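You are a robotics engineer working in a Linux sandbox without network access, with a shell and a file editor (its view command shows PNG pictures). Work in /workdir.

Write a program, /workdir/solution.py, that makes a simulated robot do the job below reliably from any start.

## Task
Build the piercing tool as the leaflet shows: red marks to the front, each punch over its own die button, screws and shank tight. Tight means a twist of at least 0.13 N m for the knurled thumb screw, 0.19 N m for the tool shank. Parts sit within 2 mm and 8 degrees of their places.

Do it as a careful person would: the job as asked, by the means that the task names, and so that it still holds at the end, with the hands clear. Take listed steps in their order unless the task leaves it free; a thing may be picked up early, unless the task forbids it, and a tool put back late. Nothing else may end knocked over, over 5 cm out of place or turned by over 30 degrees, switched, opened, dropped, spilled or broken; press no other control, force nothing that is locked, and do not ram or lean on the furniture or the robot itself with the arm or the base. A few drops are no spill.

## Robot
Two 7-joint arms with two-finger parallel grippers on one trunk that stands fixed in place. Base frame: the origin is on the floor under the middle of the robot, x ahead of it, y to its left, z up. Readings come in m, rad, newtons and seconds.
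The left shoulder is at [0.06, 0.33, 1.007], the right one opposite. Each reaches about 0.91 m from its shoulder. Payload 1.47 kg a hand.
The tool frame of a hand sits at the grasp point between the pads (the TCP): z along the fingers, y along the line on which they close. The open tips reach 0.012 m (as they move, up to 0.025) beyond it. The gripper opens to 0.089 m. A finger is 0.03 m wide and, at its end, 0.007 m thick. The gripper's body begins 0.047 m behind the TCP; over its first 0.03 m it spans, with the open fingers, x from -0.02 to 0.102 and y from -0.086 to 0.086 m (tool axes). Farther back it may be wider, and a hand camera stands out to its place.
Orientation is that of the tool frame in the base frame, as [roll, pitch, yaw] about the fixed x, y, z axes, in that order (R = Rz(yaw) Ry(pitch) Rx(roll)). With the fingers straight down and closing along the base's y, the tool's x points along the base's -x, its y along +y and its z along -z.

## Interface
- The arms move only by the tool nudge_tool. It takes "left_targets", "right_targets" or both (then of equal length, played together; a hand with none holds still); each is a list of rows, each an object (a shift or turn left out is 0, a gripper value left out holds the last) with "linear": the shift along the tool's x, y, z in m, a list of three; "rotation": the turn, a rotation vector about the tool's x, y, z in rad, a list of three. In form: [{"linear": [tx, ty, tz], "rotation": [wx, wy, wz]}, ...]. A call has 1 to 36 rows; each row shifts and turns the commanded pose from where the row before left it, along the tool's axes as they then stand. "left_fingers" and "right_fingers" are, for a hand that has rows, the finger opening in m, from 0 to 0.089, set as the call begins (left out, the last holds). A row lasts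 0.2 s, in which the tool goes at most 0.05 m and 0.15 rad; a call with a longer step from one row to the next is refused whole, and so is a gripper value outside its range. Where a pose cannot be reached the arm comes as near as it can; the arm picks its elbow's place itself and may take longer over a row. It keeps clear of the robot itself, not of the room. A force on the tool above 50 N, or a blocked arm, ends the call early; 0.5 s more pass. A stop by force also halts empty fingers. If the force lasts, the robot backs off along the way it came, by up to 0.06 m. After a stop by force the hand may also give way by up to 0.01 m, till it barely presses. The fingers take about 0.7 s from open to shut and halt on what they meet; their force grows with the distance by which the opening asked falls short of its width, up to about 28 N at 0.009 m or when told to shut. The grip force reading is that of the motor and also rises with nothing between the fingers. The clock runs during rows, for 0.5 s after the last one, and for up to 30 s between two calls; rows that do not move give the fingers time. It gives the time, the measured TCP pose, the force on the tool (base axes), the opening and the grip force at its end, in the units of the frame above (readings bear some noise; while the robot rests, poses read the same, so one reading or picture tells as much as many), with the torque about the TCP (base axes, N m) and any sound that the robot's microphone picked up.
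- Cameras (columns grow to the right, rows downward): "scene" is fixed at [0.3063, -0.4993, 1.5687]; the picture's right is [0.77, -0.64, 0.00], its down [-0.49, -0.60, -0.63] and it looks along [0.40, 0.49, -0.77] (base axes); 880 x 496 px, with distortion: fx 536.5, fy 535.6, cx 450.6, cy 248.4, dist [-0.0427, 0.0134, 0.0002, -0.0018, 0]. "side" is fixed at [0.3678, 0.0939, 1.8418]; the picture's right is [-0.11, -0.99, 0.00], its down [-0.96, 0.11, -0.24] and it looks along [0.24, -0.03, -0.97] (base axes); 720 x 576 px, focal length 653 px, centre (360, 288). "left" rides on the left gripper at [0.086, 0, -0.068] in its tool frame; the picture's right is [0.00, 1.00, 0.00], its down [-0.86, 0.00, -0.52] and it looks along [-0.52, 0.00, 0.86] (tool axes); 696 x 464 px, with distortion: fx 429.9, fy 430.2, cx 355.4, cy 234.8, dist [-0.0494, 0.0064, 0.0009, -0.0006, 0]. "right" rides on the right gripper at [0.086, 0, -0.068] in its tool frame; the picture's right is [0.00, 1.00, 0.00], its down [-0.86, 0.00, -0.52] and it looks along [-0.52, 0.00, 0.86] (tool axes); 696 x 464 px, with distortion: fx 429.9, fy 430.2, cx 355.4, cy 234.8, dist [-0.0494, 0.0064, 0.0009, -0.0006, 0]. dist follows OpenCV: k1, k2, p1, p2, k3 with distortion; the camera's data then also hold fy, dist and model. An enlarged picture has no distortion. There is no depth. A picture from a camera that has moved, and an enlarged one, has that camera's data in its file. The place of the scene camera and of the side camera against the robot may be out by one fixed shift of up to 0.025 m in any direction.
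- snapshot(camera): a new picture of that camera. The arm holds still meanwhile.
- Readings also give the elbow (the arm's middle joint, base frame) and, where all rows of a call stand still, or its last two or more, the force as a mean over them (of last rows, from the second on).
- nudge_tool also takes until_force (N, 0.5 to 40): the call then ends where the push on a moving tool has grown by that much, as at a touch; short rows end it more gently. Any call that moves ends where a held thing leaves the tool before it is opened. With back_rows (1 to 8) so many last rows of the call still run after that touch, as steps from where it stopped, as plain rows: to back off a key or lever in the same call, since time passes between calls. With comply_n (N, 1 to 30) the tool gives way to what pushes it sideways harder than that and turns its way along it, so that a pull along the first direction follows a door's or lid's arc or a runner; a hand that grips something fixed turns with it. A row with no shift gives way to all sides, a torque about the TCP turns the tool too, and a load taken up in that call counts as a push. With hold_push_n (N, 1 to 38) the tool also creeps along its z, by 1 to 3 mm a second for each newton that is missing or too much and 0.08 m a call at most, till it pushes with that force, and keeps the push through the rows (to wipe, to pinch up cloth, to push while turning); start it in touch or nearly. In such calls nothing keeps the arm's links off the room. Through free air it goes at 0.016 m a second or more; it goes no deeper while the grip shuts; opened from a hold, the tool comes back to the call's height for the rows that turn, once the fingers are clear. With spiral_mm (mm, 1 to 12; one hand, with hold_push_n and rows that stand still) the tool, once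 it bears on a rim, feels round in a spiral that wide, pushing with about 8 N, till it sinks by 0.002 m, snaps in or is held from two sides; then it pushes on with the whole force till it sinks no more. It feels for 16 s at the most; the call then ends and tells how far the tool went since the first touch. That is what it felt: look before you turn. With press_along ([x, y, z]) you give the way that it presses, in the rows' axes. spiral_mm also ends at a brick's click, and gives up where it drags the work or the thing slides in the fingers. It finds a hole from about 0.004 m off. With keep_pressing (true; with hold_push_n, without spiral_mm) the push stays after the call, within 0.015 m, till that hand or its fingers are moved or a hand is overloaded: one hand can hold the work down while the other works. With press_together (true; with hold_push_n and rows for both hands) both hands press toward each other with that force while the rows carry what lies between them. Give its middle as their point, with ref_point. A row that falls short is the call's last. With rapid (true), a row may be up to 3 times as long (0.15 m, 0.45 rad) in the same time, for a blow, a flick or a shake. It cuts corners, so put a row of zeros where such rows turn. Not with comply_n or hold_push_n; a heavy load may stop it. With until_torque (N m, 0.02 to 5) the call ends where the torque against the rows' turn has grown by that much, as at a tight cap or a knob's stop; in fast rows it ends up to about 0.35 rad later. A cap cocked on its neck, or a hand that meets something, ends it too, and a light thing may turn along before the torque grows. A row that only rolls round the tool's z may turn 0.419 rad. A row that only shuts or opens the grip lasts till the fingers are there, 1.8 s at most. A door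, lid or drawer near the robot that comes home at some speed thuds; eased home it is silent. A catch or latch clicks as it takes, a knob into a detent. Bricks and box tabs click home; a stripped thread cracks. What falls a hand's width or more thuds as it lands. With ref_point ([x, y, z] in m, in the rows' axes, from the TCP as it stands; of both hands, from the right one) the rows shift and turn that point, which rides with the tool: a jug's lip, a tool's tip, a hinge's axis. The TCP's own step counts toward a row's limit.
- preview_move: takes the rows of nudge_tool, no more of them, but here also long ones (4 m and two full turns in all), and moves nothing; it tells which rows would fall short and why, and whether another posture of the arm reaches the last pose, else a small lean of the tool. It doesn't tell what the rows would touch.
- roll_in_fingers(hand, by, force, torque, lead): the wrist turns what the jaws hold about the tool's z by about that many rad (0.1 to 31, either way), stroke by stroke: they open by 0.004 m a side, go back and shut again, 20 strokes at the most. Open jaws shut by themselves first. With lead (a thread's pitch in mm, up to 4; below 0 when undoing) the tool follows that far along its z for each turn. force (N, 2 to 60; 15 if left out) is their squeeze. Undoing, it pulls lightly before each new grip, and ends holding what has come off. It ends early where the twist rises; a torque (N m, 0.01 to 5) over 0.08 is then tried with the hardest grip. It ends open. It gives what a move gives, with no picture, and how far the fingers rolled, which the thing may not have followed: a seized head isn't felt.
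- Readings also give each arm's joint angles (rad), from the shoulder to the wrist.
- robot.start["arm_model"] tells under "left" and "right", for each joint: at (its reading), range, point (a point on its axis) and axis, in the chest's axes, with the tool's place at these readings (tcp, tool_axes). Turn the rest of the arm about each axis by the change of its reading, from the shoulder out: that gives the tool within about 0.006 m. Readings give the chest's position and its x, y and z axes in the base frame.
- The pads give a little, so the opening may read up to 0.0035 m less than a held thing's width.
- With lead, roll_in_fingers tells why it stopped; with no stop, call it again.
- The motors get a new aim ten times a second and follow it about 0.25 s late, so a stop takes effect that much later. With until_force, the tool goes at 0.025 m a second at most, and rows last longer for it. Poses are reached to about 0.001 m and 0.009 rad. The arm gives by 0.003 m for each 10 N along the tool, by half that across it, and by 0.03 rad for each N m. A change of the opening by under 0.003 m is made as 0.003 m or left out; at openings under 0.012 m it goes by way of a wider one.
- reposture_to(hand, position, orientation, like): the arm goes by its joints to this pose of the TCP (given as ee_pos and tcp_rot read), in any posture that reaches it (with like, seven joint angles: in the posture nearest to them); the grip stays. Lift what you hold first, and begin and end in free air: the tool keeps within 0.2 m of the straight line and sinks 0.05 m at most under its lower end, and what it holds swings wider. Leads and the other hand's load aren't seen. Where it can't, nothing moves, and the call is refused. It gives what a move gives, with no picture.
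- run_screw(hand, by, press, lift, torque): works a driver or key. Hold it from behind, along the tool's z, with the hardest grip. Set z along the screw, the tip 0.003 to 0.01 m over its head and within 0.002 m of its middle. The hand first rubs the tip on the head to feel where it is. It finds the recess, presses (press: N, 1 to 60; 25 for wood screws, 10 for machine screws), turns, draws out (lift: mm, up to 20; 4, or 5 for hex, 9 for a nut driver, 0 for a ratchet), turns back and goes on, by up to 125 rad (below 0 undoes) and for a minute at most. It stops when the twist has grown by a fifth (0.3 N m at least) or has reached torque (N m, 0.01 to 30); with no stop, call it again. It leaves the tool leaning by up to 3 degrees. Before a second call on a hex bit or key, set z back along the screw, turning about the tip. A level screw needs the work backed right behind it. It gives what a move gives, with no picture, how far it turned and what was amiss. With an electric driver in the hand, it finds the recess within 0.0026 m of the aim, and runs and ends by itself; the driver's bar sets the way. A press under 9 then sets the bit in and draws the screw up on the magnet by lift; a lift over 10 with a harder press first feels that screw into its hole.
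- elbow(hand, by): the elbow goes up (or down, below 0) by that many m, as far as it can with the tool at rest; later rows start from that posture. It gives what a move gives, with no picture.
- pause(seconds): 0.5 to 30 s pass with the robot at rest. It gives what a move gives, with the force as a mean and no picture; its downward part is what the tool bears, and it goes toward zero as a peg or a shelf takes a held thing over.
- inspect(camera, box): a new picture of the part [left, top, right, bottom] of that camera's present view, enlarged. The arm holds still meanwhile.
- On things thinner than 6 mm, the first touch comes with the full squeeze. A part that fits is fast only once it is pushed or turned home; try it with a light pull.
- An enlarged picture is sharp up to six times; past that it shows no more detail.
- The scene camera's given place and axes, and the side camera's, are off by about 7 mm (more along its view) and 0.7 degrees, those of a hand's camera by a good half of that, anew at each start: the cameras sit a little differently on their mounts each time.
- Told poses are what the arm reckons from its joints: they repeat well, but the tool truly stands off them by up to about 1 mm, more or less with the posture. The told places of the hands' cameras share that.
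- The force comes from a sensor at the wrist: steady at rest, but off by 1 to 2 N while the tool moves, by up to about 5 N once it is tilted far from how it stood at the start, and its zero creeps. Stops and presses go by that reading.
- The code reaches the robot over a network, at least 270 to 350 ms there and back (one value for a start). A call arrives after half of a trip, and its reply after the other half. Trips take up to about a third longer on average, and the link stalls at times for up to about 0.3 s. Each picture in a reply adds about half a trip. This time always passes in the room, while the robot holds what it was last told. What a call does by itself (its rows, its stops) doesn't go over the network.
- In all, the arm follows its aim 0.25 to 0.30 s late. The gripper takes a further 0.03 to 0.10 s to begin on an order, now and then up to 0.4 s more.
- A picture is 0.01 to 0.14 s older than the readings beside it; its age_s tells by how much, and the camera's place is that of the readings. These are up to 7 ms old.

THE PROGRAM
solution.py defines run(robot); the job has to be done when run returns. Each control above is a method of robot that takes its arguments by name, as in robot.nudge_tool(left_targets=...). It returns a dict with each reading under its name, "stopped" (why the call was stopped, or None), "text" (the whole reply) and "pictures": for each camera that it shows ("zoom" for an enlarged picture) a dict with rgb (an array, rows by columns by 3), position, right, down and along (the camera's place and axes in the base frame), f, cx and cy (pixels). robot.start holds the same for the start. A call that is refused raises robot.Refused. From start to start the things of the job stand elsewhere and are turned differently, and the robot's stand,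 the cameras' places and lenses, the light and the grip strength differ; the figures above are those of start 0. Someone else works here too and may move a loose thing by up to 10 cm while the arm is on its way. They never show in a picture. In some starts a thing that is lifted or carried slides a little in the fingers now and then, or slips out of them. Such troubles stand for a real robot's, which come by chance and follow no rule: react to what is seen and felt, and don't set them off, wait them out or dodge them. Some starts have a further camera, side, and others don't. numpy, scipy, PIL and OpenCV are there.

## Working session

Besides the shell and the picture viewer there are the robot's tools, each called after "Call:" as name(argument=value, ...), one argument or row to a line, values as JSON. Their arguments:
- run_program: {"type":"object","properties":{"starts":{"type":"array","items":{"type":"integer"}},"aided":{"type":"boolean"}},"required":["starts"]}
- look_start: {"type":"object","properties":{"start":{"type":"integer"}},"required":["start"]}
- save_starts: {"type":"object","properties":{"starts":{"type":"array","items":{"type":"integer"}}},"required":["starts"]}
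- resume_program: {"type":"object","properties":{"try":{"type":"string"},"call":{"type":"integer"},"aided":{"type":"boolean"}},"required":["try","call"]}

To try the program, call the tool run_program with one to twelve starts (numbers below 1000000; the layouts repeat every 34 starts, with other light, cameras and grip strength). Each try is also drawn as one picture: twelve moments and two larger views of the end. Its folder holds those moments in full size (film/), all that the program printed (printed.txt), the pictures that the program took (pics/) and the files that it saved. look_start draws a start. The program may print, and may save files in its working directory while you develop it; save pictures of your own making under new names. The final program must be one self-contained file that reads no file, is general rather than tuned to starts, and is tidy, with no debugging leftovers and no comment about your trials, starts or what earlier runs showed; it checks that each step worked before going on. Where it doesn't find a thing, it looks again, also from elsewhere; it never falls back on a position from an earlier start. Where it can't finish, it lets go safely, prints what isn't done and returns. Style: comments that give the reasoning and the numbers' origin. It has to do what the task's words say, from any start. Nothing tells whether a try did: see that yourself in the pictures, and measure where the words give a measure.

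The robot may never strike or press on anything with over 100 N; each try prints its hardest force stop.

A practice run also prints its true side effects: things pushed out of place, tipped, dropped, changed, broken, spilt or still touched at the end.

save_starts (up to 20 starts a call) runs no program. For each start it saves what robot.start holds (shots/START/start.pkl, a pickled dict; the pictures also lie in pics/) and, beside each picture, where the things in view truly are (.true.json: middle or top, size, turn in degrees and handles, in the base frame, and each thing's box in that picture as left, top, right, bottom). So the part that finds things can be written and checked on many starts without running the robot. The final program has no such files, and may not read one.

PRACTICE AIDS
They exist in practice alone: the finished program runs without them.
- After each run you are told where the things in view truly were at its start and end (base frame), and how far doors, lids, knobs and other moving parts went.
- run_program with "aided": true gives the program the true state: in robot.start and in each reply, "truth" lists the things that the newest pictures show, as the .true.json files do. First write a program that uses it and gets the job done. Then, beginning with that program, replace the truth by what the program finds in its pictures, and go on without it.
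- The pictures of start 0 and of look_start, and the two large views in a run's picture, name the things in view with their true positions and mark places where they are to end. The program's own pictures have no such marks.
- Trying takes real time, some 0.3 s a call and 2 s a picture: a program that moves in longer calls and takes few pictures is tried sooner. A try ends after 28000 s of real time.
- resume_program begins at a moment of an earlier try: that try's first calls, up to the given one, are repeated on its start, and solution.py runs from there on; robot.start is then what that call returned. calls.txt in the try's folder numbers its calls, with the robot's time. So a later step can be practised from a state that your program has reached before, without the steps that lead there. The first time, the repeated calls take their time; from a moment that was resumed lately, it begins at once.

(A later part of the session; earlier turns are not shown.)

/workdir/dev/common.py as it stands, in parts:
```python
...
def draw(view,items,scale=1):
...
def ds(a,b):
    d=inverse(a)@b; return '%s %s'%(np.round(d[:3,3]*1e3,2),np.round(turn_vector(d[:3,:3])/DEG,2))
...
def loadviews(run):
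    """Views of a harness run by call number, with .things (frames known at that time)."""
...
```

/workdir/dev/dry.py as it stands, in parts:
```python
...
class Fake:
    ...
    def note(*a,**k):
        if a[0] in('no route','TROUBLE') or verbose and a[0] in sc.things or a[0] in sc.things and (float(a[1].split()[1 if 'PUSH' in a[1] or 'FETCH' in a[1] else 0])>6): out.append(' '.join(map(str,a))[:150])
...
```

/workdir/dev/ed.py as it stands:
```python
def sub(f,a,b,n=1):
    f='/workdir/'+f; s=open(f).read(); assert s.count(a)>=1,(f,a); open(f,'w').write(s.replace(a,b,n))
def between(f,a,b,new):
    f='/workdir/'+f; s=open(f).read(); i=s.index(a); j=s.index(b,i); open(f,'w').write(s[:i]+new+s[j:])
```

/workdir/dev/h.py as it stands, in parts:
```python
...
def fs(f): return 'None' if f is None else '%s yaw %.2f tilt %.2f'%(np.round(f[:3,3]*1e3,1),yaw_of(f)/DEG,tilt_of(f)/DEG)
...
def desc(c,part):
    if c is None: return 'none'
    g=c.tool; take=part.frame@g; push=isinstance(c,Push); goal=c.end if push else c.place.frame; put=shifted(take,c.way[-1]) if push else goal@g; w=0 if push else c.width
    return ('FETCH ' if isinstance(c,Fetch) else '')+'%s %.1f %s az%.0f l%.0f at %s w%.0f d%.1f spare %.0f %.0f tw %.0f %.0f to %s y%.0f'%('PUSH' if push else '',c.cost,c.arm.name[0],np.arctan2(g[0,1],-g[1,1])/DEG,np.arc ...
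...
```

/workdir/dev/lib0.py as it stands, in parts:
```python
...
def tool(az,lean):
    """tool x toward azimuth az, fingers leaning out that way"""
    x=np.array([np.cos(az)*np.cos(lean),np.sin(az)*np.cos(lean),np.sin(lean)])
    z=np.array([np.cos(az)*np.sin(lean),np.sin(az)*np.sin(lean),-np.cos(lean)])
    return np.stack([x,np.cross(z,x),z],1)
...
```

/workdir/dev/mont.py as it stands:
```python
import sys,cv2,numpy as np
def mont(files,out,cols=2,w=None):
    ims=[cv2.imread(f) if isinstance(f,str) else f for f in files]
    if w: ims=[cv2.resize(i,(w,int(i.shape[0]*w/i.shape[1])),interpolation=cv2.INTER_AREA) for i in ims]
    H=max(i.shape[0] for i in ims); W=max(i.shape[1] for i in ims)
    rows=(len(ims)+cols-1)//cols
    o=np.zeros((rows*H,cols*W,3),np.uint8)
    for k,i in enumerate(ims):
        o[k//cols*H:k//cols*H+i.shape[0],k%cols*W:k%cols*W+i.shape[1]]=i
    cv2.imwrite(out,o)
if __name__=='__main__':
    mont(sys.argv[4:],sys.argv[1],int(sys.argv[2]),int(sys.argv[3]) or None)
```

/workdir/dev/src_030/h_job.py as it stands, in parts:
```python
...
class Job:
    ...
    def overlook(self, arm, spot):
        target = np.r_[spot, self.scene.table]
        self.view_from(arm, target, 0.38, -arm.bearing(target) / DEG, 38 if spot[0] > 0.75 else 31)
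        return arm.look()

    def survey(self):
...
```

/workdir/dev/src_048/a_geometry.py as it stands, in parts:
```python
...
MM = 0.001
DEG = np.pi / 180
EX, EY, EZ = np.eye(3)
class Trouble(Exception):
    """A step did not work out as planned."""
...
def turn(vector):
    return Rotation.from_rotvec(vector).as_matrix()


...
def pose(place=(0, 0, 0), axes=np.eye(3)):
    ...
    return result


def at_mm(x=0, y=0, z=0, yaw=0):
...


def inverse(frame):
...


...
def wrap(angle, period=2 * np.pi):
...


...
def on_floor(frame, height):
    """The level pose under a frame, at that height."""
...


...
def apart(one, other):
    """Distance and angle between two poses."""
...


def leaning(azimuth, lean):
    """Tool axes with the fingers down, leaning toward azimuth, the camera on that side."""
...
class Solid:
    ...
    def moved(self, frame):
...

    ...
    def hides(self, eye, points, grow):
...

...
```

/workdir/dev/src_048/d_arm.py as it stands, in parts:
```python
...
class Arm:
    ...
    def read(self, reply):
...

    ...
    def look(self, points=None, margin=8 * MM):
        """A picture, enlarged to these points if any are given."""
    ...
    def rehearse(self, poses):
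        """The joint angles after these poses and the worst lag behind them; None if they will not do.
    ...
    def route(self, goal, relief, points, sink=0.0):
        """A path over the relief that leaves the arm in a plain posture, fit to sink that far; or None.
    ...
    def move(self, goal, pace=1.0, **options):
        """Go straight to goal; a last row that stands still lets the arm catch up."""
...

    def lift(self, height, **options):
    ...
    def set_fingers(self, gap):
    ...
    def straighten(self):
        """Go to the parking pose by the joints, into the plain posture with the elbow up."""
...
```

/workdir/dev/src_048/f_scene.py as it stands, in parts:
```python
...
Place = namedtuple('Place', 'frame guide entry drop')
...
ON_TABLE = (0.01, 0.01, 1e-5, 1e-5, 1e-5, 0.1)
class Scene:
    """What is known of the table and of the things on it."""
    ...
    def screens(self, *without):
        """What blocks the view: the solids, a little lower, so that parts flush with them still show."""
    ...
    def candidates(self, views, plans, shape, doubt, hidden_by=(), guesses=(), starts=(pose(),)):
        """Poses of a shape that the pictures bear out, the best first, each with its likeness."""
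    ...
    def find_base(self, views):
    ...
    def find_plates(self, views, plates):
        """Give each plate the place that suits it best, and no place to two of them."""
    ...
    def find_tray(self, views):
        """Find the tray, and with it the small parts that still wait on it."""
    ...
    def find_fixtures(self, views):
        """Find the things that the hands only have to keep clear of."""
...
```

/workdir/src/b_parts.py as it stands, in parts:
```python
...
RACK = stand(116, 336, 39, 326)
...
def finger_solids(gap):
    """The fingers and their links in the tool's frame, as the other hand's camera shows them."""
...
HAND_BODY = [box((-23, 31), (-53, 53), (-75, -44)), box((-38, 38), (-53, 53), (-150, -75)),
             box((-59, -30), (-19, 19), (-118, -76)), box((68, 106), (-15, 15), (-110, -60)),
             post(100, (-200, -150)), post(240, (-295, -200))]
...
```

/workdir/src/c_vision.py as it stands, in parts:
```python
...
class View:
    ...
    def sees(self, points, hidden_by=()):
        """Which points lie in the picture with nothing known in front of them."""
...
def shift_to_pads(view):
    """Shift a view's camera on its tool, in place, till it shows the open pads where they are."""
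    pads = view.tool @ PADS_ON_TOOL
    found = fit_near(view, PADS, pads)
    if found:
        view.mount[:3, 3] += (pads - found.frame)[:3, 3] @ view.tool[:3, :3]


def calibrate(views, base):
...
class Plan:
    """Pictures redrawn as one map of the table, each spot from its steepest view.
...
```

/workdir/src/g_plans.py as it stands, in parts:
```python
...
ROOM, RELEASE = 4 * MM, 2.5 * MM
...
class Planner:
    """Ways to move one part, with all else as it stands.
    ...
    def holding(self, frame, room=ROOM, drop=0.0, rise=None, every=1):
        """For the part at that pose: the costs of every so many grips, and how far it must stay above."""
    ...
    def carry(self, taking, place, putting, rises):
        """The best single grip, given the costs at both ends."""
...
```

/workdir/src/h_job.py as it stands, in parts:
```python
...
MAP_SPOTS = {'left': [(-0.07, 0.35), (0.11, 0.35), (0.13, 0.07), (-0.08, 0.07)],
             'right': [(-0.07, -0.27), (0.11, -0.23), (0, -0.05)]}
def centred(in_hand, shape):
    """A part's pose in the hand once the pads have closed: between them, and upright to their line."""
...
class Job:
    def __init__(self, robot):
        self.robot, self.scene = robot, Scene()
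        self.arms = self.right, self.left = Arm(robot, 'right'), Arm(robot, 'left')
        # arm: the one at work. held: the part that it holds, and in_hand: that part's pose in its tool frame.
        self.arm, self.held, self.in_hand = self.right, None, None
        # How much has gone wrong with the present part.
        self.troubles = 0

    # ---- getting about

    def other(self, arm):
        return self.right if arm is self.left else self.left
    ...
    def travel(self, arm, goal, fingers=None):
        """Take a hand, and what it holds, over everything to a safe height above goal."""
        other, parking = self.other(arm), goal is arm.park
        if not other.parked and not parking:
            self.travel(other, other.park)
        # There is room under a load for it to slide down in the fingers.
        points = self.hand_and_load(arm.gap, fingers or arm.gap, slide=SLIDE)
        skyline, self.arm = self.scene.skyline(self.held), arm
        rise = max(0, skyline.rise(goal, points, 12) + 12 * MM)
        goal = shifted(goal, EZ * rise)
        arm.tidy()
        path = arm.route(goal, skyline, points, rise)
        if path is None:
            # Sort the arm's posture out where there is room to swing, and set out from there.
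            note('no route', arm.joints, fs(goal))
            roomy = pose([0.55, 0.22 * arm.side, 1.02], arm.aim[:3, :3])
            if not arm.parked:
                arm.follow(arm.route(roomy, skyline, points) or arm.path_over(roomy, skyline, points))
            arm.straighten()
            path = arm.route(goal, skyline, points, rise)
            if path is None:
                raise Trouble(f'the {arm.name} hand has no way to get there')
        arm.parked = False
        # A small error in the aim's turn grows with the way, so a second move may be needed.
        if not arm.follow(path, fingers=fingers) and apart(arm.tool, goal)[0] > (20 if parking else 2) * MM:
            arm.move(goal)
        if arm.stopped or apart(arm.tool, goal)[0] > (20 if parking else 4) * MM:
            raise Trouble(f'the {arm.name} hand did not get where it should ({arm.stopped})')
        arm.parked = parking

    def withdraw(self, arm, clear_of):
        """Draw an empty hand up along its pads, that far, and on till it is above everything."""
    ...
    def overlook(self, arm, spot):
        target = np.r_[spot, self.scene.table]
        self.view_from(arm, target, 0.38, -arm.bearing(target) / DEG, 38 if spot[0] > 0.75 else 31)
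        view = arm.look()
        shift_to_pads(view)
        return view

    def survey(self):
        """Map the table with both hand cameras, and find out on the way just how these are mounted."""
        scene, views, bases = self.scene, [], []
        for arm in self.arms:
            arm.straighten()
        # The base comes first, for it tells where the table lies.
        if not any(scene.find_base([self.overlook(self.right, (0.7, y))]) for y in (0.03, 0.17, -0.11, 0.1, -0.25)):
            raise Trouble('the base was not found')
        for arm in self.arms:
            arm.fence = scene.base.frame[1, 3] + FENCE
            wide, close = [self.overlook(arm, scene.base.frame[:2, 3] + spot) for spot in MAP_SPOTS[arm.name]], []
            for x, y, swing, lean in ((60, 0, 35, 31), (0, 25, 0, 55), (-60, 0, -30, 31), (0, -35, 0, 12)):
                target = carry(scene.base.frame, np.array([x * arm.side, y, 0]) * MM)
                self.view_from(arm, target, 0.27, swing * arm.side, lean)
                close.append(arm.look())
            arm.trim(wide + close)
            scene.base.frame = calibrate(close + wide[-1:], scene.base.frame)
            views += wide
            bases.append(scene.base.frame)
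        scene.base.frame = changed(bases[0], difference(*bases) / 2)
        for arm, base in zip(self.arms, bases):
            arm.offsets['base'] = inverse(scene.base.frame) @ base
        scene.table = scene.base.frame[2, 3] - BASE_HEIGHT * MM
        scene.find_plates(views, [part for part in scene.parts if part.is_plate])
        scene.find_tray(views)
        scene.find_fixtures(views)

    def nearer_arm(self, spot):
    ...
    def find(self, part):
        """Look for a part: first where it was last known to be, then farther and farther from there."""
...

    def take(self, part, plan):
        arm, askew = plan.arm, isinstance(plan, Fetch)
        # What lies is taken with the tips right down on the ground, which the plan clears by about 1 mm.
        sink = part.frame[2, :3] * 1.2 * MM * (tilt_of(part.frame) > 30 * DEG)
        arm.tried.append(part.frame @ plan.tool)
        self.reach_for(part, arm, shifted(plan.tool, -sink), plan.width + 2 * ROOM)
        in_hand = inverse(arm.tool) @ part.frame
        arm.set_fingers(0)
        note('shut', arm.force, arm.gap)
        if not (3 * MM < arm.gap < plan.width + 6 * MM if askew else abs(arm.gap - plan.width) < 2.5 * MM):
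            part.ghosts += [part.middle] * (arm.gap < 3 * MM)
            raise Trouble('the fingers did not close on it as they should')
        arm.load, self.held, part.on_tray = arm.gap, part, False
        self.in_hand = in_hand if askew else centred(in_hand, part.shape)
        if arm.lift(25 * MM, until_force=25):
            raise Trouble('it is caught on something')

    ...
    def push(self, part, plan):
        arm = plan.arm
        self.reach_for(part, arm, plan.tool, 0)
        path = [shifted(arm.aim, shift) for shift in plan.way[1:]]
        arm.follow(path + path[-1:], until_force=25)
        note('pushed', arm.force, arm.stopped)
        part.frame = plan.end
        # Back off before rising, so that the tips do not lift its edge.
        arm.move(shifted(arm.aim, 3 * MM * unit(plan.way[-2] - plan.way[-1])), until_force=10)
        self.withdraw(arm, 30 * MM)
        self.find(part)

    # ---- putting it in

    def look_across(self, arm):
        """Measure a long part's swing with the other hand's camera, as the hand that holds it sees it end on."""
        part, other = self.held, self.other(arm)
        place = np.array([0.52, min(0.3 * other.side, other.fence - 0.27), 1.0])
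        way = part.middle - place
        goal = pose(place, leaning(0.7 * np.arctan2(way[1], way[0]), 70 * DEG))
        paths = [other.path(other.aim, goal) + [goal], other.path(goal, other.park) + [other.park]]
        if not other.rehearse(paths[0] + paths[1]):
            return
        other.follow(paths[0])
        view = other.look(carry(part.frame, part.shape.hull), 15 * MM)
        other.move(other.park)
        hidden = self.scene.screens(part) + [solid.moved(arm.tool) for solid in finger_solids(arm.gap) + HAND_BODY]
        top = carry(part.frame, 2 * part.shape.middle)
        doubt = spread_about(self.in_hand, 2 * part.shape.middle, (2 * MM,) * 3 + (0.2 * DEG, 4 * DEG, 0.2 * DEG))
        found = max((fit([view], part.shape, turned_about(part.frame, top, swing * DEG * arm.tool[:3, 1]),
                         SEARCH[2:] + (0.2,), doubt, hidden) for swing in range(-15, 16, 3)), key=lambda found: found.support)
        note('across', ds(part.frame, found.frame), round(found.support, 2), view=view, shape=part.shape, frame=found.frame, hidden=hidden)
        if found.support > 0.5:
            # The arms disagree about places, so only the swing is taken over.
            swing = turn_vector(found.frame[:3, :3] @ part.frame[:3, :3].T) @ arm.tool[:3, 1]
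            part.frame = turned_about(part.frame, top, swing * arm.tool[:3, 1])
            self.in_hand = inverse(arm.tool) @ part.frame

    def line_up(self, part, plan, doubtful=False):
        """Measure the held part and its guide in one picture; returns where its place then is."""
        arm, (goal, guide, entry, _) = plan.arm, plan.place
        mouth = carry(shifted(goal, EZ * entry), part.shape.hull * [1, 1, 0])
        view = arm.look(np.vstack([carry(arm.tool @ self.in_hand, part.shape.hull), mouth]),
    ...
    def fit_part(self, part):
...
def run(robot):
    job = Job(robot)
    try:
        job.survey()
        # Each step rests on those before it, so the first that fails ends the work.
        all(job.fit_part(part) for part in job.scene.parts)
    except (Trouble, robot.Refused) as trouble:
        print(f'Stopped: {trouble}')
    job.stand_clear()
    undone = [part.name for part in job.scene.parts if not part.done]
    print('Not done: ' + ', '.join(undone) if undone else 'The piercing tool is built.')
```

View /workdir/v/m.png

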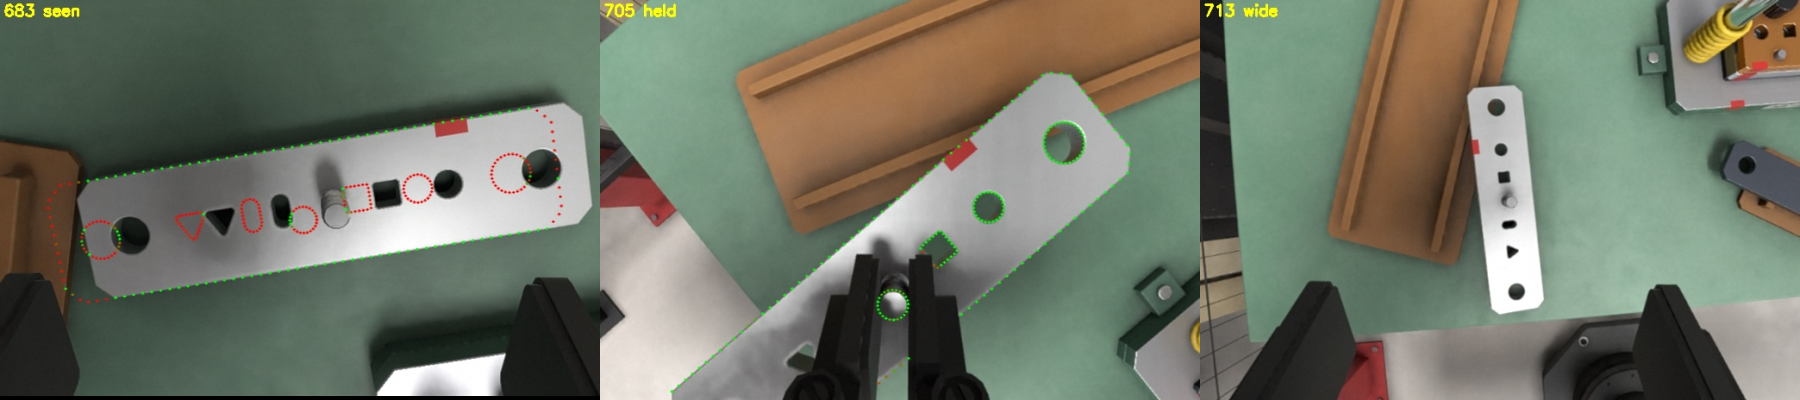

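```bash
cd /workdir && cat > dev/m84.py <<'E'
exec(open('/workdir/dev/common.py').read())
import re
for run in sys.argv[1:]:
    V=loadviews(run); sc=Scene()
    ns=[int(l.split()[0]) for l in open(run+'/log.txt') if re.match(r'\d+ wide',l)]
    for n in ns:
        view=V[n]
        for k,f in view.things.items(): sc.things[k].frame=f
        r=sc.things['rack']
        if view.sees(carry(r.frame,RACK.points)).mean()<0.4: continue
        pl=[s for p in sc.parts for s in p.solids]
        c=sc.candidates([view],[Plan([view],sc.table+6*MM)],RACK,ON_TABLE,[],[r.frame],[at_mm(x,y) for x in (0,-5,5) for y in (0,-10,10)])
        print(run[5:],n,'%.2f'%c[0].score,ds(r.frame,c[0].frame))
E
OMP_NUM_THREADS=1 python3 dev/m84.py runs/050_start45 runs/050_start39 runs/049_start8 runs/046_start9; R=runs/050_start45; awk '($1>=250&&$1<=312)' $R/log.txt | grep -v "suspect\|sure\|wide" | cut -c1-150; python3 dev/mont.py v/m.png 3 600 $R/n025[3-9]_seen.jpg $R/n02[67]?_wide.jpg $R/n028[3-9]_seen.jpg $R/n0{29,30}?_wide.jpg
```

```text
050_start45 110 0.61 [ 1.42 -1.07  0.68] [-0.   -0.   -0.12]
050_start45 264 0.43 [22.38 -4.7   0.68] [-0.   -0.   -3.96]
050_start45 274 0.44 [22.76 -4.58  0.68] [-0.   -0.   -3.61]
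050_start45 293 0.50 [25.16 -3.67  0.68] [-0.   -0.   -2.91]
050_start45 302 0.45 [25.63 -3.55  0.68] [-0. -0. -3.]
050_start45 687 0.62 [28.58 -3.06  0.68] [-0.   -0.   -2.85]
050_start45 713 0.53 [27.98  3.12  0.68] [-0.  -0.  -3.2]
050_start39 239 0.48 [  2.05 -36.91   1.15] [0.   0.   0.15]
050_start39 606 0.48 [ -12.76 -124.34    1.15] [ 0.    0.   -0.17]
050_start39 615 0.51 [ -12.64 -124.14    1.15] [0.   0.   0.01]
050_start39 624 0.49 [ -13.31 -119.7     1.15] [ 0.    0.   -0.29]
049_start8 249 0.60 [0.78 0.11 0.  ] [ 0.   -0.    0.62]
049_start8 267 0.55 [1.49 0.01 0.92] [ 0.   -0.    0.69]
046_start9 277 0.49 [0.14 6.1  0.96] [ 0.   0.  -0.1]
252 placed [0.26 0.7  0.11] [-0.03  0.01 -1.03] 0.79 [np.float64(0.58)]
252 stripper plate PUSH 18.2 l az104 l45 at [-20  51  20] w0 d0.0 spare 39 82 tw -64 -70 to [777 369 764] y77
254 seen [-0.69 -0.19  1.44] [0.07 0.3  0.21] 0.93
257 seen [ 0.07 -0.37 -0.12] [ 0.24  0.02 -0.16] 0.94
258 down [ 0.74 -0.81 -0.3 ] [-0.04 -0.13 -0.02] [ 0.5 -0.7  1. ] None
259 pushed [1.3 3.7 7. ] None
282 found 0.55 [770.5 383.4 750.6] yaw -18.74 tilt 24.78
282   truth [([771.0, 386.0, 757.0], -19.0, 24)] mid [771.3 385.7 756.1] [0.14 0.4  0.91]
282 stripper plate PUSH 17.0 l az20 l26 at [ 58 -42   7] w0 d0.0 spare 59 33 tw 0 7 to [777 418 757] y121
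284 seen [ 0.05 -0.2   0.02] [ 0.04 -0.44 -0.21] 0.9
287 seen [-0.76  0.44 -0.7 ] [0.02 0.53 0.17] 0.91
288 down [ 0.1   0.1  -0.29] [-0.11 -0.08  0.31] [0.9 0.3 0.7] None
289 pushed [0.6 0.2 0.8] None
309 found 0.54 [777.4 435.4 742.1] yaw 19.94 tilt 3.52
309   truth [([778.0, 436.0, 749.0], 20.0, 3)] mid [777.5 435.8 748.1] [0.03 0.06 1.  ]
309 stripper plate  4.3 l az0 l20 at [12  0  9] w56 d1.7 spare 65 37 tw -12 71 to [710  30 780] y-0
312 seen [-0.4  -0.   -1.26] [-0.3  -0.54  0.01] 0.94
```

View /workdir/v/m.png

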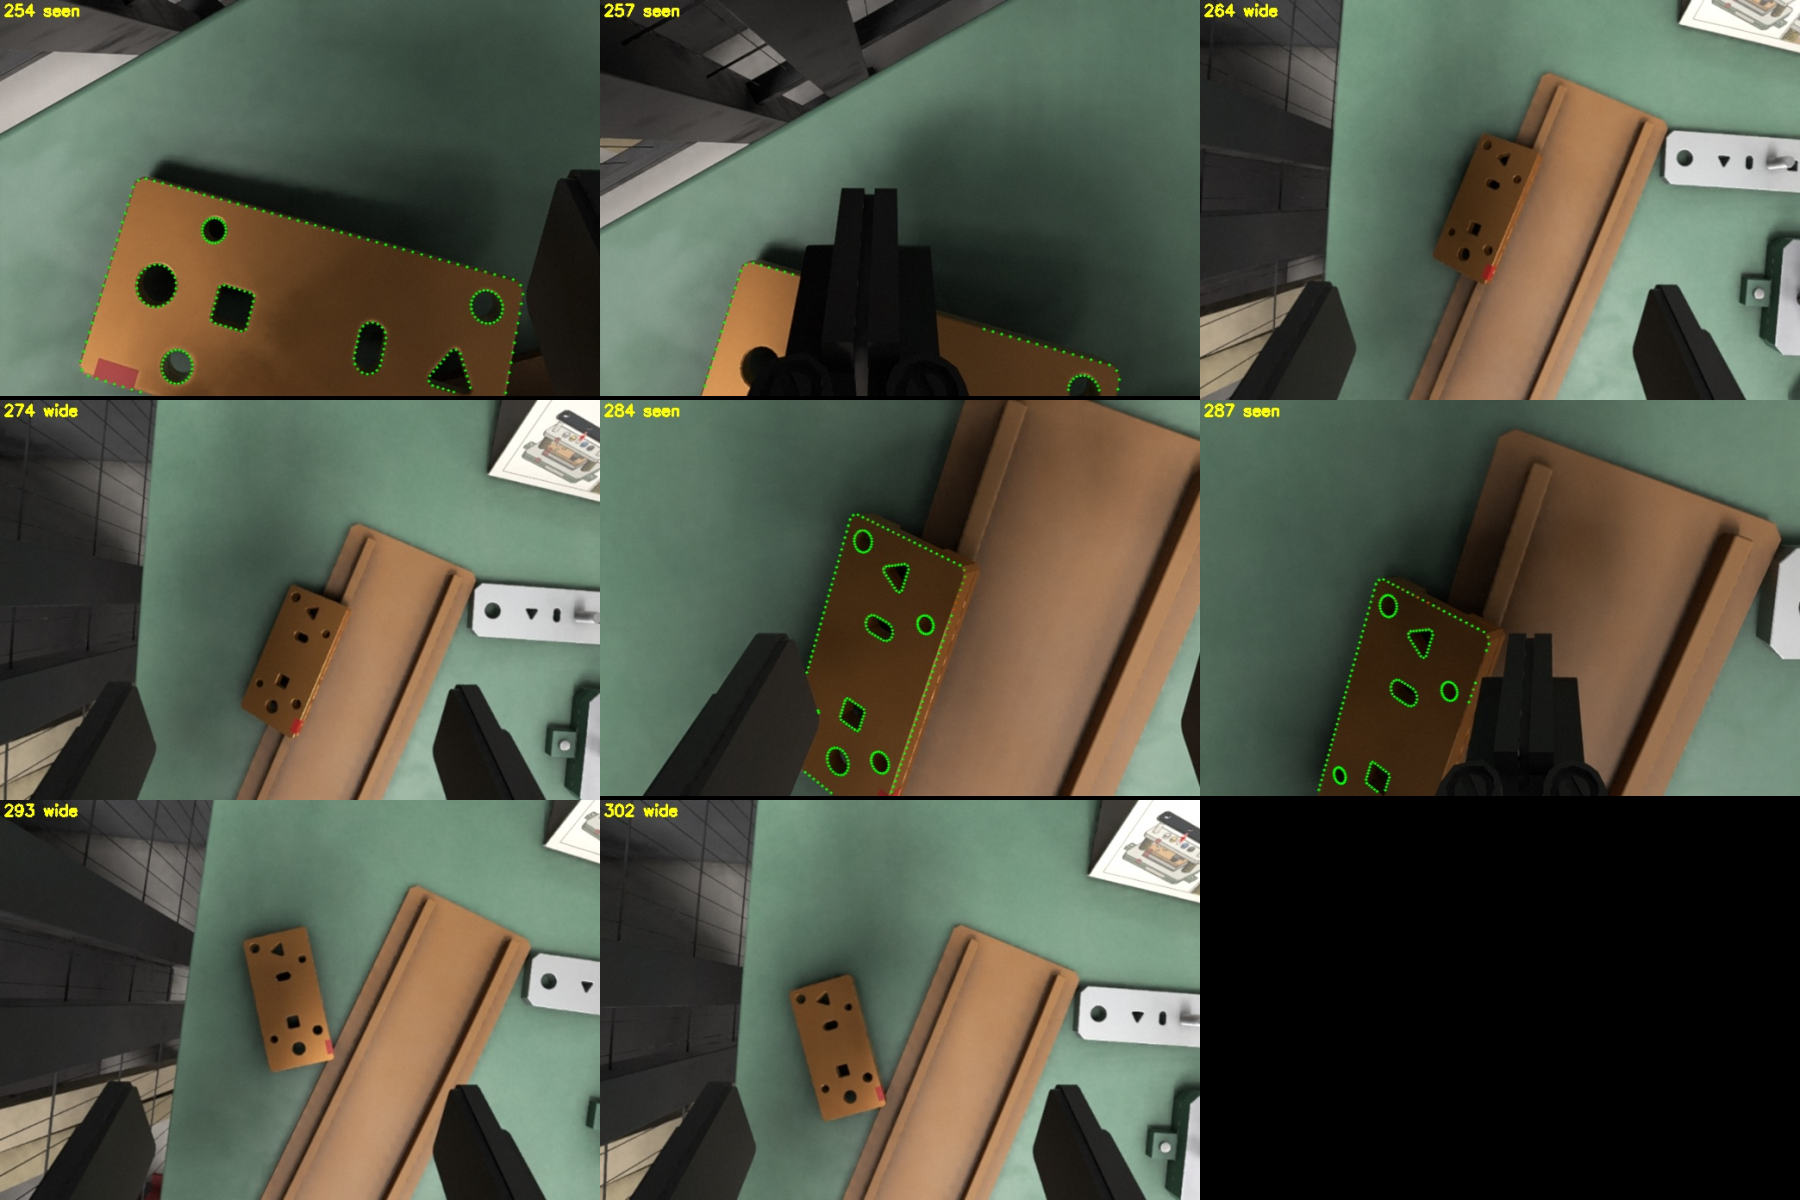

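```bash
cd /workdir && cat > dev/m85.py <<'E'
exec(open('/workdir/dev/common.py').read())
run='runs/050_start39'; V=loadviews(run); ims=[]
for n in (239,606,615):
    v=V[n]; ims.append(draw(v,[(RACK,v.things['rack'])]))
cv2.imwrite('v/m.png',np.hstack(ims))
E
python3 dev/m85.py; awk '($1>=594&&$1<=640)' runs/050_start39/log.txt | grep -v "sure\|wide" | cut -c1-130
```

```text
594 placed [ 0.28  0.45 -0.84] [ 0.07 -0.05 -0.  ] 0.86 [np.float64(0.79), np.float64(0.6), np.float64(0.58), np.float64(0.62), np
594 punch holder PUSH 19.3 l az98 l79 at [43 41 29] w0 d0.0 spare 19 119 tw 5 8 to [823 420 757] y-45
597 seen [ 0.71  0.25 -0.29] [ 0.9  -0.29 -0.04] 0.87
600 seen [ 0.12 -0.02 -0.08] [0.32 0.07 0.05] 0.9
601 down [0.16 0.33 1.16] [-0.07  0.14 -0.11] [0.4 1.3 0.6] None
602 pushed [ 5.3 -0.5  2.7] None
607 suspect 0.54 [805.4 415.5 751.1] yaw -97.67 tilt 30.41
616 suspect 0.53 [805.5 415.5 751.7] yaw -97.68 tilt 30.65
624 found 0.52 [805.3 415.5 751.8] yaw -97.68 tilt 31.85
624   truth [([814.0, 414.0, 768.0], -98.0, 30)] mid [814.2 414.6 766.3] [ 0.53 -0.05  0.85]
624 punch holder  1.7 l az100 l50 at [-1  4 25] w10 d0.0 spare 41 151 tw 5 -58 to [712  30 817] y0
626 seen [ 0.04 -0.05 -0.39] [ 1.69 -0.14 -0.08] 0.92
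629 seen [0.23 0.24 0.1 ] [1.11 0.25 0.06] 0.92
630 down [ 0.31  0.04 -0.27] [-0.12  0.02 -0.04] [0.5 0.7 1.9] None
631 shut [0.5 0.3 1.2] 0.0096
634 held [-0.2   0.74 -0.54] [0.87 0.06 0.15] 0.85
634 guide [ 0.04  0.39 -0.86] [ 0.    0.   -0.08] 0.95
637 held [-0.07 -0.04  0.19] [-0.27 -0.07 -0.06] 0.86
637 guide [ 0.25  0.86 -0.71] [ 0.    0.   -0.05] 0.91
637 miss [ 0.04 -0.54 47.1 ] [-0.2  -0.15 -0.02]
640 went to [-0.12  0.09  0.78] [-0.05 -0.1   0.05] [-0.7  1.3  1.4] None
```

View /workdir/v/m.png

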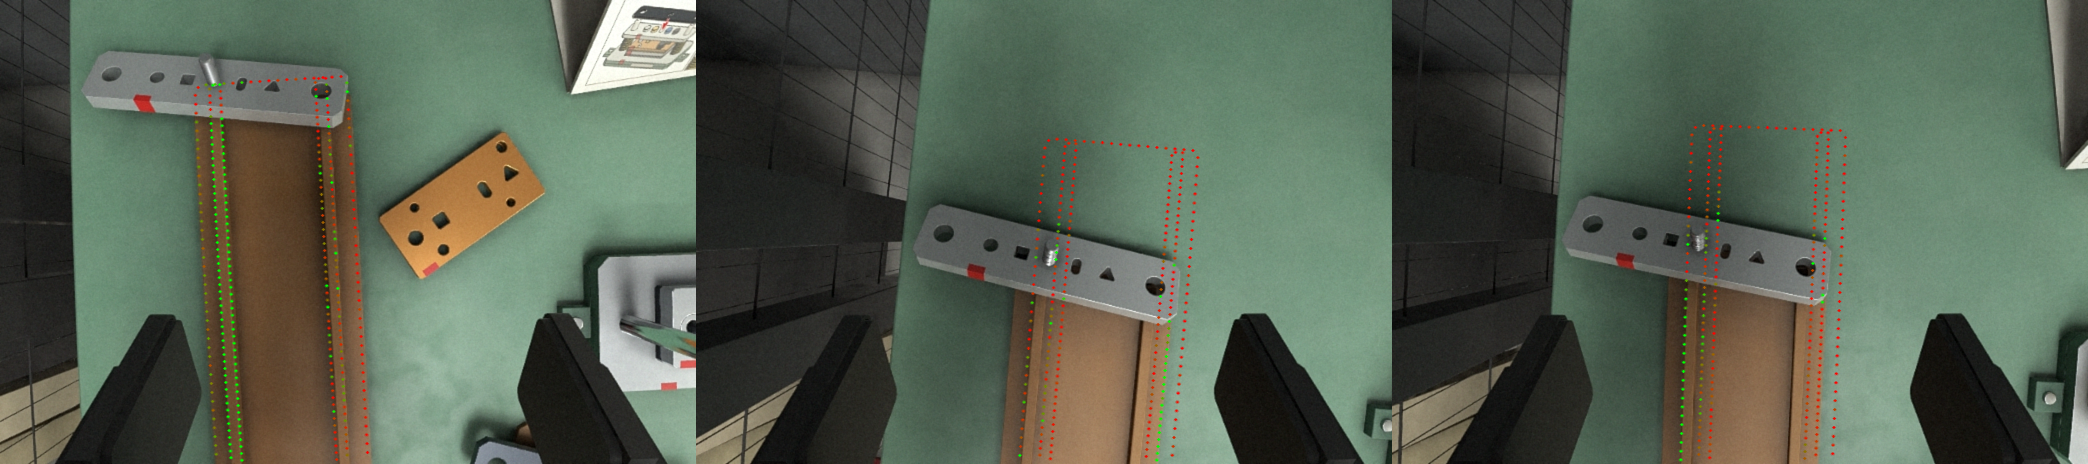

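```bash
cd /workdir && sed -n 80,96p src/g_plans.py; sed -n 1,224p src/a_geometry.py | grep -n "^def \|^class \|    def " | tr '\n' ' ' | cut -c1-1500; sed -n '/^class Relief/,$p' src/a_geometry.py; cat dev/state.sh; ls runs/050_start39/state_* | tr '\n' ' ' | sed 's/runs\/050_start39\/state_//g'
```

```text
        # is kept the way round that it came, as long as that is known.
        price = 4 if part.shape in PUNCHES.values() and not part.fallen else 0.2
        self.steps = {step: price * (step > 0) for step in range(0, ROUND, ROUND // part.turns)}

    def holding(self, frame, room=ROOM, drop=0.0, rise=None, every=1):
        """For the part at that pose: the costs of every so many grips, and how far it must stay above."""
        tools, suited = frame @ self.tools, np.isfinite(self.costs) & (np.arange(len(self.widths)) % every == 0)
        costs, rises = np.full((2,) + suited.shape, np.inf), np.zeros(suited.shape)
        # Unless told otherwise, it has to be lifted over the pillars.
        rise = rise or self.scene.base.frame[2, 3] + (PILLAR_HEIGHT + 12) * MM + SLIDE - frame[2, 3]
        costs[:, suited] = [strain(arm, tools[suited], rise) for arm in self.arms]
        for width in np.unique(self.widths[np.isfinite(costs).any((0, 1))]):
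            chosen = np.isfinite(costs).any(0) & (self.widths == width)
            crowded, rises[chosen] = crowding(self.relief, tools[chosen], hand_points(width, width + 2 * room), drop)
            costs[:, chosen] += crowded
        return costs, rises

17:class Trouble(Exception): 24:def turn(vector): 28:def turn_vector(matrix): 32:def pose(place=(0, 0, 0), axes=np.eye(3)): 39:def at_mm(x=0, y=0, z=0, yaw=0): 43:def inverse(frame): 48:def carry(frame, points): 53:def shifted(frame, shift): 59:def turned_about(frame, point, vector): 64:def unit(vectors): 68:def wrap(angle, period=2 * np.pi): 72:def yaw_of(frame): 76:def tilt_of(frame): 80:def on_floor(frame, height): 85:def changed(frame, change): 90:def difference(one, other): 96:def spread_in(frame, doubt): 104:def spread_about(frame, point, doubt): 109:def apart(one, other): 114:def leaning(azimuth, lean): 123:class Solid: 126:    def __init__(self, frame, half, round_=False): 129:    def moved(self, frame): 132:    def distance(self, points): 139:    def cut(self, starts, rays, grow=0.0): 155:    def hides(self, eye, points, grow): 159:    def surface(self, spacing): 171:def box(x, y, z): 177:def post(diameter, z, x=0, y=0): 183:class Relief: 190:    def __init__(self, solids, floor): 203:    def ground(self, x, y): 209:    def rise(self, frames, points, clearance): 
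class Relief:
    """The height of all that stands on the table, on a grid of 1 mm.

    What lies above the relief can be reached, and left again, straight from above.
    """
    CORNER, SIZE = np.array([0.25, -0.75]), np.array([900, 1500])

    def __init__(self, solids, floor):
        heights = np.full(self.SIZE, floor, np.float32)
        for solid in solids:
            middle = solid.frame[:2, 3] - self.CORNER
            extent = np.abs(solid.frame[:2, :3]) @ solid.half
            low, high = np.clip(np.array([middle - extent, middle + extent]) / MM + [[0], [2]],
                                0, self.SIZE).astype(int)
            cells = np.moveaxis(np.mgrid[low[0]:high[0], low[1]:high[1]], 0, -1)
            enter, leave = solid.cut(np.insert(cells * MM + self.CORNER, 2, 0, -1), EZ)
            patch = heights[low[0]:high[0], low[1]:high[1]]
            np.maximum(patch, np.where(enter < leave, leave, floor), out=patch)
        self.widened = {0: heights}

    def ground(self, x, y):
        """The height at these places of what is broad enough to bear a small part."""
        broad = cv2.morphologyEx(self.widened[0], cv2.MORPH_OPEN, np.ones((21, 21)))
        cells = [((value - start) / MM).astype(np.float32) for value, start in zip((x, y), self.CORNER)]
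        return cv2.remap(broad, cells[1], cells[0], cv2.INTER_NEAREST, borderMode=cv2.BORDER_REPLICATE)

    def rise(self, frames, points, clearance):
        """How far each frame must rise for its points to clear all within so many mm sideways."""
        if clearance not in self.widened:
            # A square and a diamond together widen by a regular octagon.
            square = round(0.41 * clearance)
            heights = cv2.dilate(self.widened[0], np.ones((2 * square + 1,) * 2))
            self.widened[clearance] = cv2.dilate(
                heights, cv2.getStructuringElement(cv2.MORPH_CROSS, (3, 3)), iterations=clearance - square)
        grid = (shifted(frames, -np.r_[self.CORNER, 0]).reshape(-1, 4, 4)[:, :3] / MM).astype(np.float32)
        points = np.insert(points, 3, 1, 1).T.astype(np.float32)
        result = np.zeros(len(grid))
        for first in range(0, len(grid), 100):
            x, y, z = np.swapaxes(grid[first:first + 100] @ points, 0, 1)
            under = cv2.remap(self.widened[clearance], y, x, cv2.INTER_NEAREST, borderMode=cv2.BORDER_REPLICATE)
            result[first:first + 100] = (under - z * MM).max(1)
        return result.reshape(frames.shape[:-2])
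#!/bin/bash
# usage: state.sh RUN N  -> dev/st.py
cd /workdir; python3 -c "
import sys,zlib,base64
print('STATE=',base64.b64encode(zlib.compress(open('$1/state_%04d.pkl'%$2,'rb').read())))" > dev/st.py
0038.pkl 0059.pkl 0079.pkl 0106.pkl 0124.pkl 0149.pkl 0178.pkl 0202.pkl 0230.pkl 0268.pkl 0436.pkl 0553.pkl 0575.pkl 0594.pkl 0643.pkl 0661.pkl 0683.pkl 0702.pkl 0723.pkl 0747.pkl 0850.pkl 
```

```bash
cd /workdir && awk '$1>=776&&$1<=800' runs/050_start45/trace.txt | sed 's/F \[.*gap/gap/; s/{.*}//' | cut -c1-130; echo; awk '$1>=207&&$1<=227' runs/050_start44/trace.txt | sed 's/F \[.*gap/gap/; s/{.*}//' | cut -c1-130
```

```text
776 1717.4 nudge l 2  [708.3  59.7 901.6] [ 0.18  0.62  0.1   1.57  0.97  0.7  -1.66] gap 0.016 
777 1718.9 nudge l 3  [707.4  60.3 901.5] [ 0.18  0.62  0.11  1.58  0.97  0.7  -1.66] gap 0.016 
778 1720.4 nudge l 3  [707.   59.4 901. ] [ 0.18  0.62  0.11  1.58  0.97  0.7  -1.66] gap 0.016 
779 1722.0 nudge l 3  [707.8  59.3 901. ] [ 0.18  0.62  0.11  1.57  0.97  0.7  -1.66] gap 0.016 
781 1728.2 nudge l 15  [707.8  59.  864.8] [ 0.16  0.68  0.14  1.58  1.01  0.65 -1.73] gap 0.016 
782 1729.6 nudge l 1  [707.8  59.  865. ] [ 0.16  0.68  0.14  1.58  1.01  0.65 -1.73] gap 0.0207 
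783 1730.9 nudge l 2  [707.7  59.1 877.7] [ 0.17  0.66  0.13  1.58  0.99  0.67 -1.7 ] gap 0.0207 
785 1736.1 nudge l 16  [ 419.5  330.5 1039.3] [-0.   -0.63  0.    2.47  0.    1.03 -0.  ] gap 0.0207 
786 1740.2 nudge r 15  [ 613.3 -315.2  861.2] [ 1.89 -0.69 -1.95  2.18 -0.18  0.41 -1.04] gap 0.0887 
788 1742.6 nudge r 1  [ 613.2 -315.3  861.2] [ 1.89 -0.69 -1.95  2.18 -0.18  0.41 -1.04] gap 0.0239 
789 1744.5 nudge r 5  [ 613.7 -315.5  838.5] [ 1.94 -0.73 -2.01  2.19 -0.21  0.36 -1.04] gap 0.0239 
791 1747.3 nudge r 3  [ 614.2 -315.6  814.2] [ 1.99 -0.77 -2.08  2.18 -0.24  0.31 -1.04] gap 0.0239 
792 1748.6 nudge r 1  [ 614.1 -315.7  814.4] [ 1.99 -0.77 -2.08  2.18 -0.24  0.31 -1.04] gap 0.016 
793 1750.7 nudge r 2  [ 613.7 -316.   839.3] [ 1.94 -0.73 -2.01  2.19 -0.22  0.36 -1.03] gap 0.016 
794 1755.5 nudge r 18  [706.5   3.  951.7] [ 2.91 -0.79 -2.27  1.48 -0.32  0.61 -0.51] gap 0.016 
796 1760.2 nudge r 6  [707.1   3.3 908.7] [ 2.94 -0.83 -2.33  1.51 -0.33  0.53 -0.52] gap 0.016 
797 1761.5 nudge r 2  [707.4   2.  902. ] [ 2.93 -0.84 -2.33  1.52 -0.34  0.51 -0.52] gap 0.016 
798 1763.0 nudge r 3  [707.4   3.3 902. ] [ 2.94 -0.84 -2.32  1.51 -0.34  0.51 -0.52] gap 0.016 
799 1764.5 nudge r 3  [707.5   2.5 902.2] [ 2.93 -0.84 -2.32  1.51 -0.35  0.51 -0.52] gap 0.016 

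208 477.6 nudge l 2  [712.   83.6 826.5] [ 0.11  0.95  0.35  1.09 -0.13  1.08 -1.2 ] gap 0.0561 
209 479.3 nudge l 3  [710.6  83.6 826.3] [ 0.11  0.94  0.35  1.11 -0.13  1.07 -1.2 ] gap 0.0561 
210 480.9 nudge l 3  [711.3  83.5 826.1] [ 0.11  0.94  0.35  1.11 -0.13  1.07 -1.2 ] gap 0.0561 
211 484.6 nudge l 14  [711.5  83.2 797.3] [ 0.11  0.98  0.35  1.12 -0.14  1.02 -1.21] gap 0.0561 
212 486.3 nudge l 1  [711.5  83.2 797.5] [ 0.11  0.98  0.35  1.12 -0.14  1.02 -1.21] gap 0.0609 
213 487.9 nudge l 3  [711.9  83.2 838.1] [ 0.11  0.93  0.36  1.09 -0.13  1.1  -1.2 ] gap 0.0609 
215 493.4 nudge l 17  [ 420.1  329.6 1040.9] [-0.28 -0.64  0.22  2.46  0.18  1.06 -0.15] gap 0.0609 
216 498.5 nudge r 20  [ 559.4 -171.9  860.1] [ 2.13 -0.6  -1.79  2.53  0.54 -0.28 -1.22] gap 0.0888 
218 500.8 nudge r 1  [ 559.3 -171.9  860.1] [ 2.13 -0.6  -1.79  2.53  0.54 -0.28 -1.22] gap 0.0249 
219 503.0 nudge r 6  [ 559.7 -172.4  816.9] [ 2.24 -0.75 -1.93  2.52  0.47 -0.41 -1.27] gap 0.0249 
221 505.7 nudge r 3  [ 558.5 -171.6  797.7] [ 2.28 -0.82 -1.98  2.51  0.44 -0.46 -1.29] gap 0.0249 
222 507.0 nudge r 1  [ 558.5 -171.6  797.8] [ 2.28 -0.82 -1.98  2.51  0.44 -0.46 -1.29] gap 0.018 
223 509.2 nudge r 2  [ 558.6 -172.   822.5] [ 2.23 -0.73 -1.92  2.52  0.47 -0.39 -1.25] gap 0.018 
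224 513.0 nudge r 13  [ 550.6 -220.7 1020.2] [ 1.01 -0.41 -0.83  2.47  0.38  0.3  -0.92] gap 0.018 
225 515.4 repos r 0  [ 420.3 -330.2 1039.6] [-0.11 -0.62  0.09  2.46  0.07  1.04 -0.05] gap 0.018 
226 520.1 nudge r 19  [703.8 116.5 888.4] [ 0.33  0.83  0.31  1.46 -0.52  0.12  0.24] gap 0.018 
```

```bash
cd /workdir && awk '$1<786 && $4=="r"' runs/050_start45/trace.txt | tail -1 | sed 's/F \[.*gap/gap/; s/{.*}//' | cut -c1-130; awk '$1<216 && $4=="r"' runs/050_start44/trace.txt | tail -1 | sed 's/F \[.*gap/gap/; s/{.*}//' | cut -c1-130
python3 - <<'E'
import re,glob,numpy as np
rows=[]
for run in sorted(glob.glob('/workdir/runs/04[6-9]_*')+glob.glob('/workdir/runs/05*')):
    last={}
    for l in open(run+'/trace.txt'):
        m=re.match(r'(\d+) \S+ (\w+) (\w) \d+ \{.*?\} \[(.*?)\] \[(.*?)\]',l)
        if not m: continue
        p=np.array(m[4].split(),float); q=np.array(m[5].split(),float); h=m[3]
        if h in last and abs(last[h][0][0]-420)<25 and last[h][0][2]>1020 and m[2]=='nudge' and p[2]<1000:
            d=np.abs(last[h][1][[0,2,4]]).max(); e=abs(q[2]) if q[1]>0 else abs(np.sin(q[0]))*0+abs(q[2]); rows.append((d,e,q[1]))
        last[h]=p,q
r=np.array(rows)
for lo,hi in ((0,.1),(.1,.2),(.2,.3),(.3,.4),(.4,.5),(.5,.7)):
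    s=r[(r[:,0]>=lo)&(r[:,0]<hi)]; print(lo,len(s),np.round(np.quantile(s[:,1],[.5,.9,1]),2) if len(s) else '')
E
```

```text
764 1691.5 nudge r 19  [ 419.8 -331.1 1040.2] [ 0.49 -0.68 -0.38  2.45 -0.32  1.08  0.27] gap 0.0207 
161 375.0 nudge r 13  [ 420.1 -330.1 1040.4] [ 0.16 -0.63 -0.13  2.46 -0.1   1.04  0.09] gap 0.0129 
0 16 [0.3  0.4  0.43]
0.1 28 [0.14 0.45 1.79]
0.2 24 [0.24 0.47 1.41]
0.3 13 [0.2  0.49 0.5 ]
0.4 17 [0.32 1.47 1.95]
0.5 3 [0.31 0.37 0.39]
```

```bash
cd /workdir && cp -r src dev/src_050 && cat > /tmp/e.py <<'E'
exec(open('/workdir/dev/ed.py').read())
H='src/h_job.py'; S='src/f_scene.py'
# travel
sub(H,"""            arm.straighten()
            path = arm.route(goal, skyline, points, rise)
""","""            with suppress(self.robot.Refused):
                arm.straighten()
            path = arm.route(goal, skyline, points, rise)
""")
# overlook / survey
sub(H,"""        view = arm.look()
        shift_to_pads(view)
        return view
""","""        return arm.look()
""")
sub(H,"""        if not any(scene.find_base([self.overlook(self.right, (0.7, y))]) for y in (0.03, 0.17, -0.11, 0.1, -0.25)):
""","""        if not any(scene.find_base([shift_to_pads(self.overlook(self.right, (0.7, y)))])
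                   for y in (0.03, 0.17, -0.11, 0.1, -0.25)):
""")
sub(H,"""            wide, close = [self.overlook(arm, scene.base.frame[:2, 3] + spot) for spot in MAP_SPOTS[arm.name]], []
""","""            wide = [shift_to_pads(self.overlook(arm, scene.base.frame[:2, 3] + spot)) for spot in MAP_SPOTS[arm.name]]
            close = []
""")
sub(H,"""        scene.find_plates(views, [part for part in scene.parts if part.is_plate])
        scene.find_tray(views)
        scene.find_fixtures(views)
""","""        scene.find_plates(views)
        scene.find_rack(views)
        scene.rack.seat = scene.rack.frame
        scene.find_tray(views)
        scene.find_fixtures(views)

    def map_plates(self):
        \"\"\"Map the left side anew: a pushed plate may have dragged the rack along, and that other plates.\"\"\"
        views = [self.overlook(self.left, self.scene.base.frame[:2, 3] + spot) for spot in MAP_SPOTS['left']]
        self.scene.find_plates(views)
        self.scene.find_rack(views)
        note('mapped', ds(self.scene.rack.seat, self.scene.rack.frame), *[fs(part.frame) for part in self.scene.parts if part.is_plate and not part.seated], view=views[1], shape=RACK, frame=self.scene.rack.frame)
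""")
sub('src/c_vision.py',"""        view.mount[:3, 3] += (pads - found.frame)[:3, 3] @ view.tool[:3, :3]
""","""        view.mount[:3, 3] += (pads - found.frame)[:3, 3] @ view.tool[:3, :3]
    return view
""")
sub('src/c_vision.py','"""Shift a view\'s camera on its tool, in place, till it shows the open pads where they are."""','"""The view, with its camera shifted on the tool, in place, till it shows the open pads where they are."""')
sub(H,"""        part.frame = plan.end
        # Back off""","""        part.frame, self.pushed = plan.end, True
        # Back off""")
sub(H,"""        self.withdraw(arm, 30 * MM)
        self.find(part)

    # ---- putting it in
""","""        self.withdraw(arm, 30 * MM)
        self.map_plates()
        self.find(part)

    def put_rack_back(self):
        \"\"\"Slide the empty rack back by one of its rails, if it is more than halfway to being out of place.\"\"\"
        rack = self.scene.rack
        for self.troubles in range(1, 5):
            self.map_plates()
            if np.all(apart(rack.frame, rack.seat) < (25 * MM, 15 * DEG)):
                return
            with suppress(Trouble, self.robot.Refused):
                planner = Planner(self.arms, self.scene, rack)
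                plan = planner.carry(planner.holding(rack.frame)[0], Place(rack.seat, None, 0, 0),
                                     *planner.holding(rack.seat))
                note('rack', desc(plan, rack))
                if np.isfinite(plan.cost):
                    self.slide(rack, plan)
        raise Trouble('the rack is not back in its place')

    def slide(self, part, plan):
        arm, gap = plan.arm, plan.width + 2 * ROOM
        try:
            self.grasp(part, plan)
            way = plan.place.frame @ inverse(on_floor(part.frame, plan.place.frame[2, 3]))
            arm.move(way @ arm.aim, 0.3, until_force=15)
            note('slid', arm.force, arm.stopped)
        finally:
            arm.set_fingers(gap)
            self.withdraw(arm, 30 * MM)

    # ---- putting it in
""")
sub(H,"""        self.troubles = 0

    # ---- getting about""","""        self.troubles = 0
        # Whether any plate has had to be pushed.
        self.pushed = False

    # ---- getting about""")
sub(H,"""    def take(self, part, plan):
        arm, askew""","""    def grasp(self, part, plan):
        \"\"\"Close the fingers on a part. Returns its pose in the tool's frame.\"\"\"
        arm, askew""")
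sub(H,"""        arm.load, self.held, part.on_tray = arm.gap, part, False
        self.in_hand = in_hand if askew else centred(in_hand, part.shape)
        if arm.lift(25 * MM, until_force=25):
""","""        return in_hand if askew else centred(in_hand, part.shape)

    def take(self, part, plan):
        self.in_hand = self.grasp(part, plan)
        plan.arm.load, self.held, part.on_tray = plan.arm.gap, part, False
        if plan.arm.lift(25 * MM, until_force=25):
""")
sub(H,"""        all(job.fit_part(part) for part in job.scene.parts)
""","""        if all(job.fit_part(part) for part in job.scene.parts) and job.pushed:
            job.put_rack_back()
""")
# look_across
between(H,"        place = np.array([0.52, min(0.3","        top = carry(part.frame, 2 *","""        hidden = self.scene.screens(part) + [solid.moved(arm.tool) for solid in finger_solids(arm.gap) + HAND_BODY]
        points, goals = carry(part.frame, part.shape.skin), []
        # Of two places, the one is taken from which the pillars and the fingers hide less of it.
        for bearing in np.array([120, 145]) * DEG * other.side:
            x, y = (part.middle + 0.38 * turn(bearing * EZ)[:, 0])[:2]
            goal = pose([x, min(y, other.fence - 0.27), 1.0], leaning(0.7 * wrap(bearing + np.pi), 70 * DEG))
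            if other.rehearse(other.path(other.aim, goal) + [goal] + other.path(goal, other.park)):
                eye = (goal @ other.mount)[:3, 3]
                goals.append((np.any([solid.hides(eye, points, 2 * MM) for solid in hidden], 0).sum(), goal))
        if not goals:
            return
        other.move(min(goals, key=lambda pair: pair[0])[1])
        view = other.look(carry(part.frame, part.shape.hull), 15 * MM)
        other.move(other.park)
""")
E
sed -n 1,30p dev/ed.py
```

```text
def sub(f,a,b,n=1):
    f='/workdir/'+f; s=open(f).read(); assert s.count(a)>=1,(f,a); open(f,'w').write(s.replace(a,b,n))
def between(f,a,b,new):
    f='/workdir/'+f; s=open(f).read(); i=s.index(a); j=s.index(b,i); open(f,'w').write(s[:i]+new+s[j:])
```

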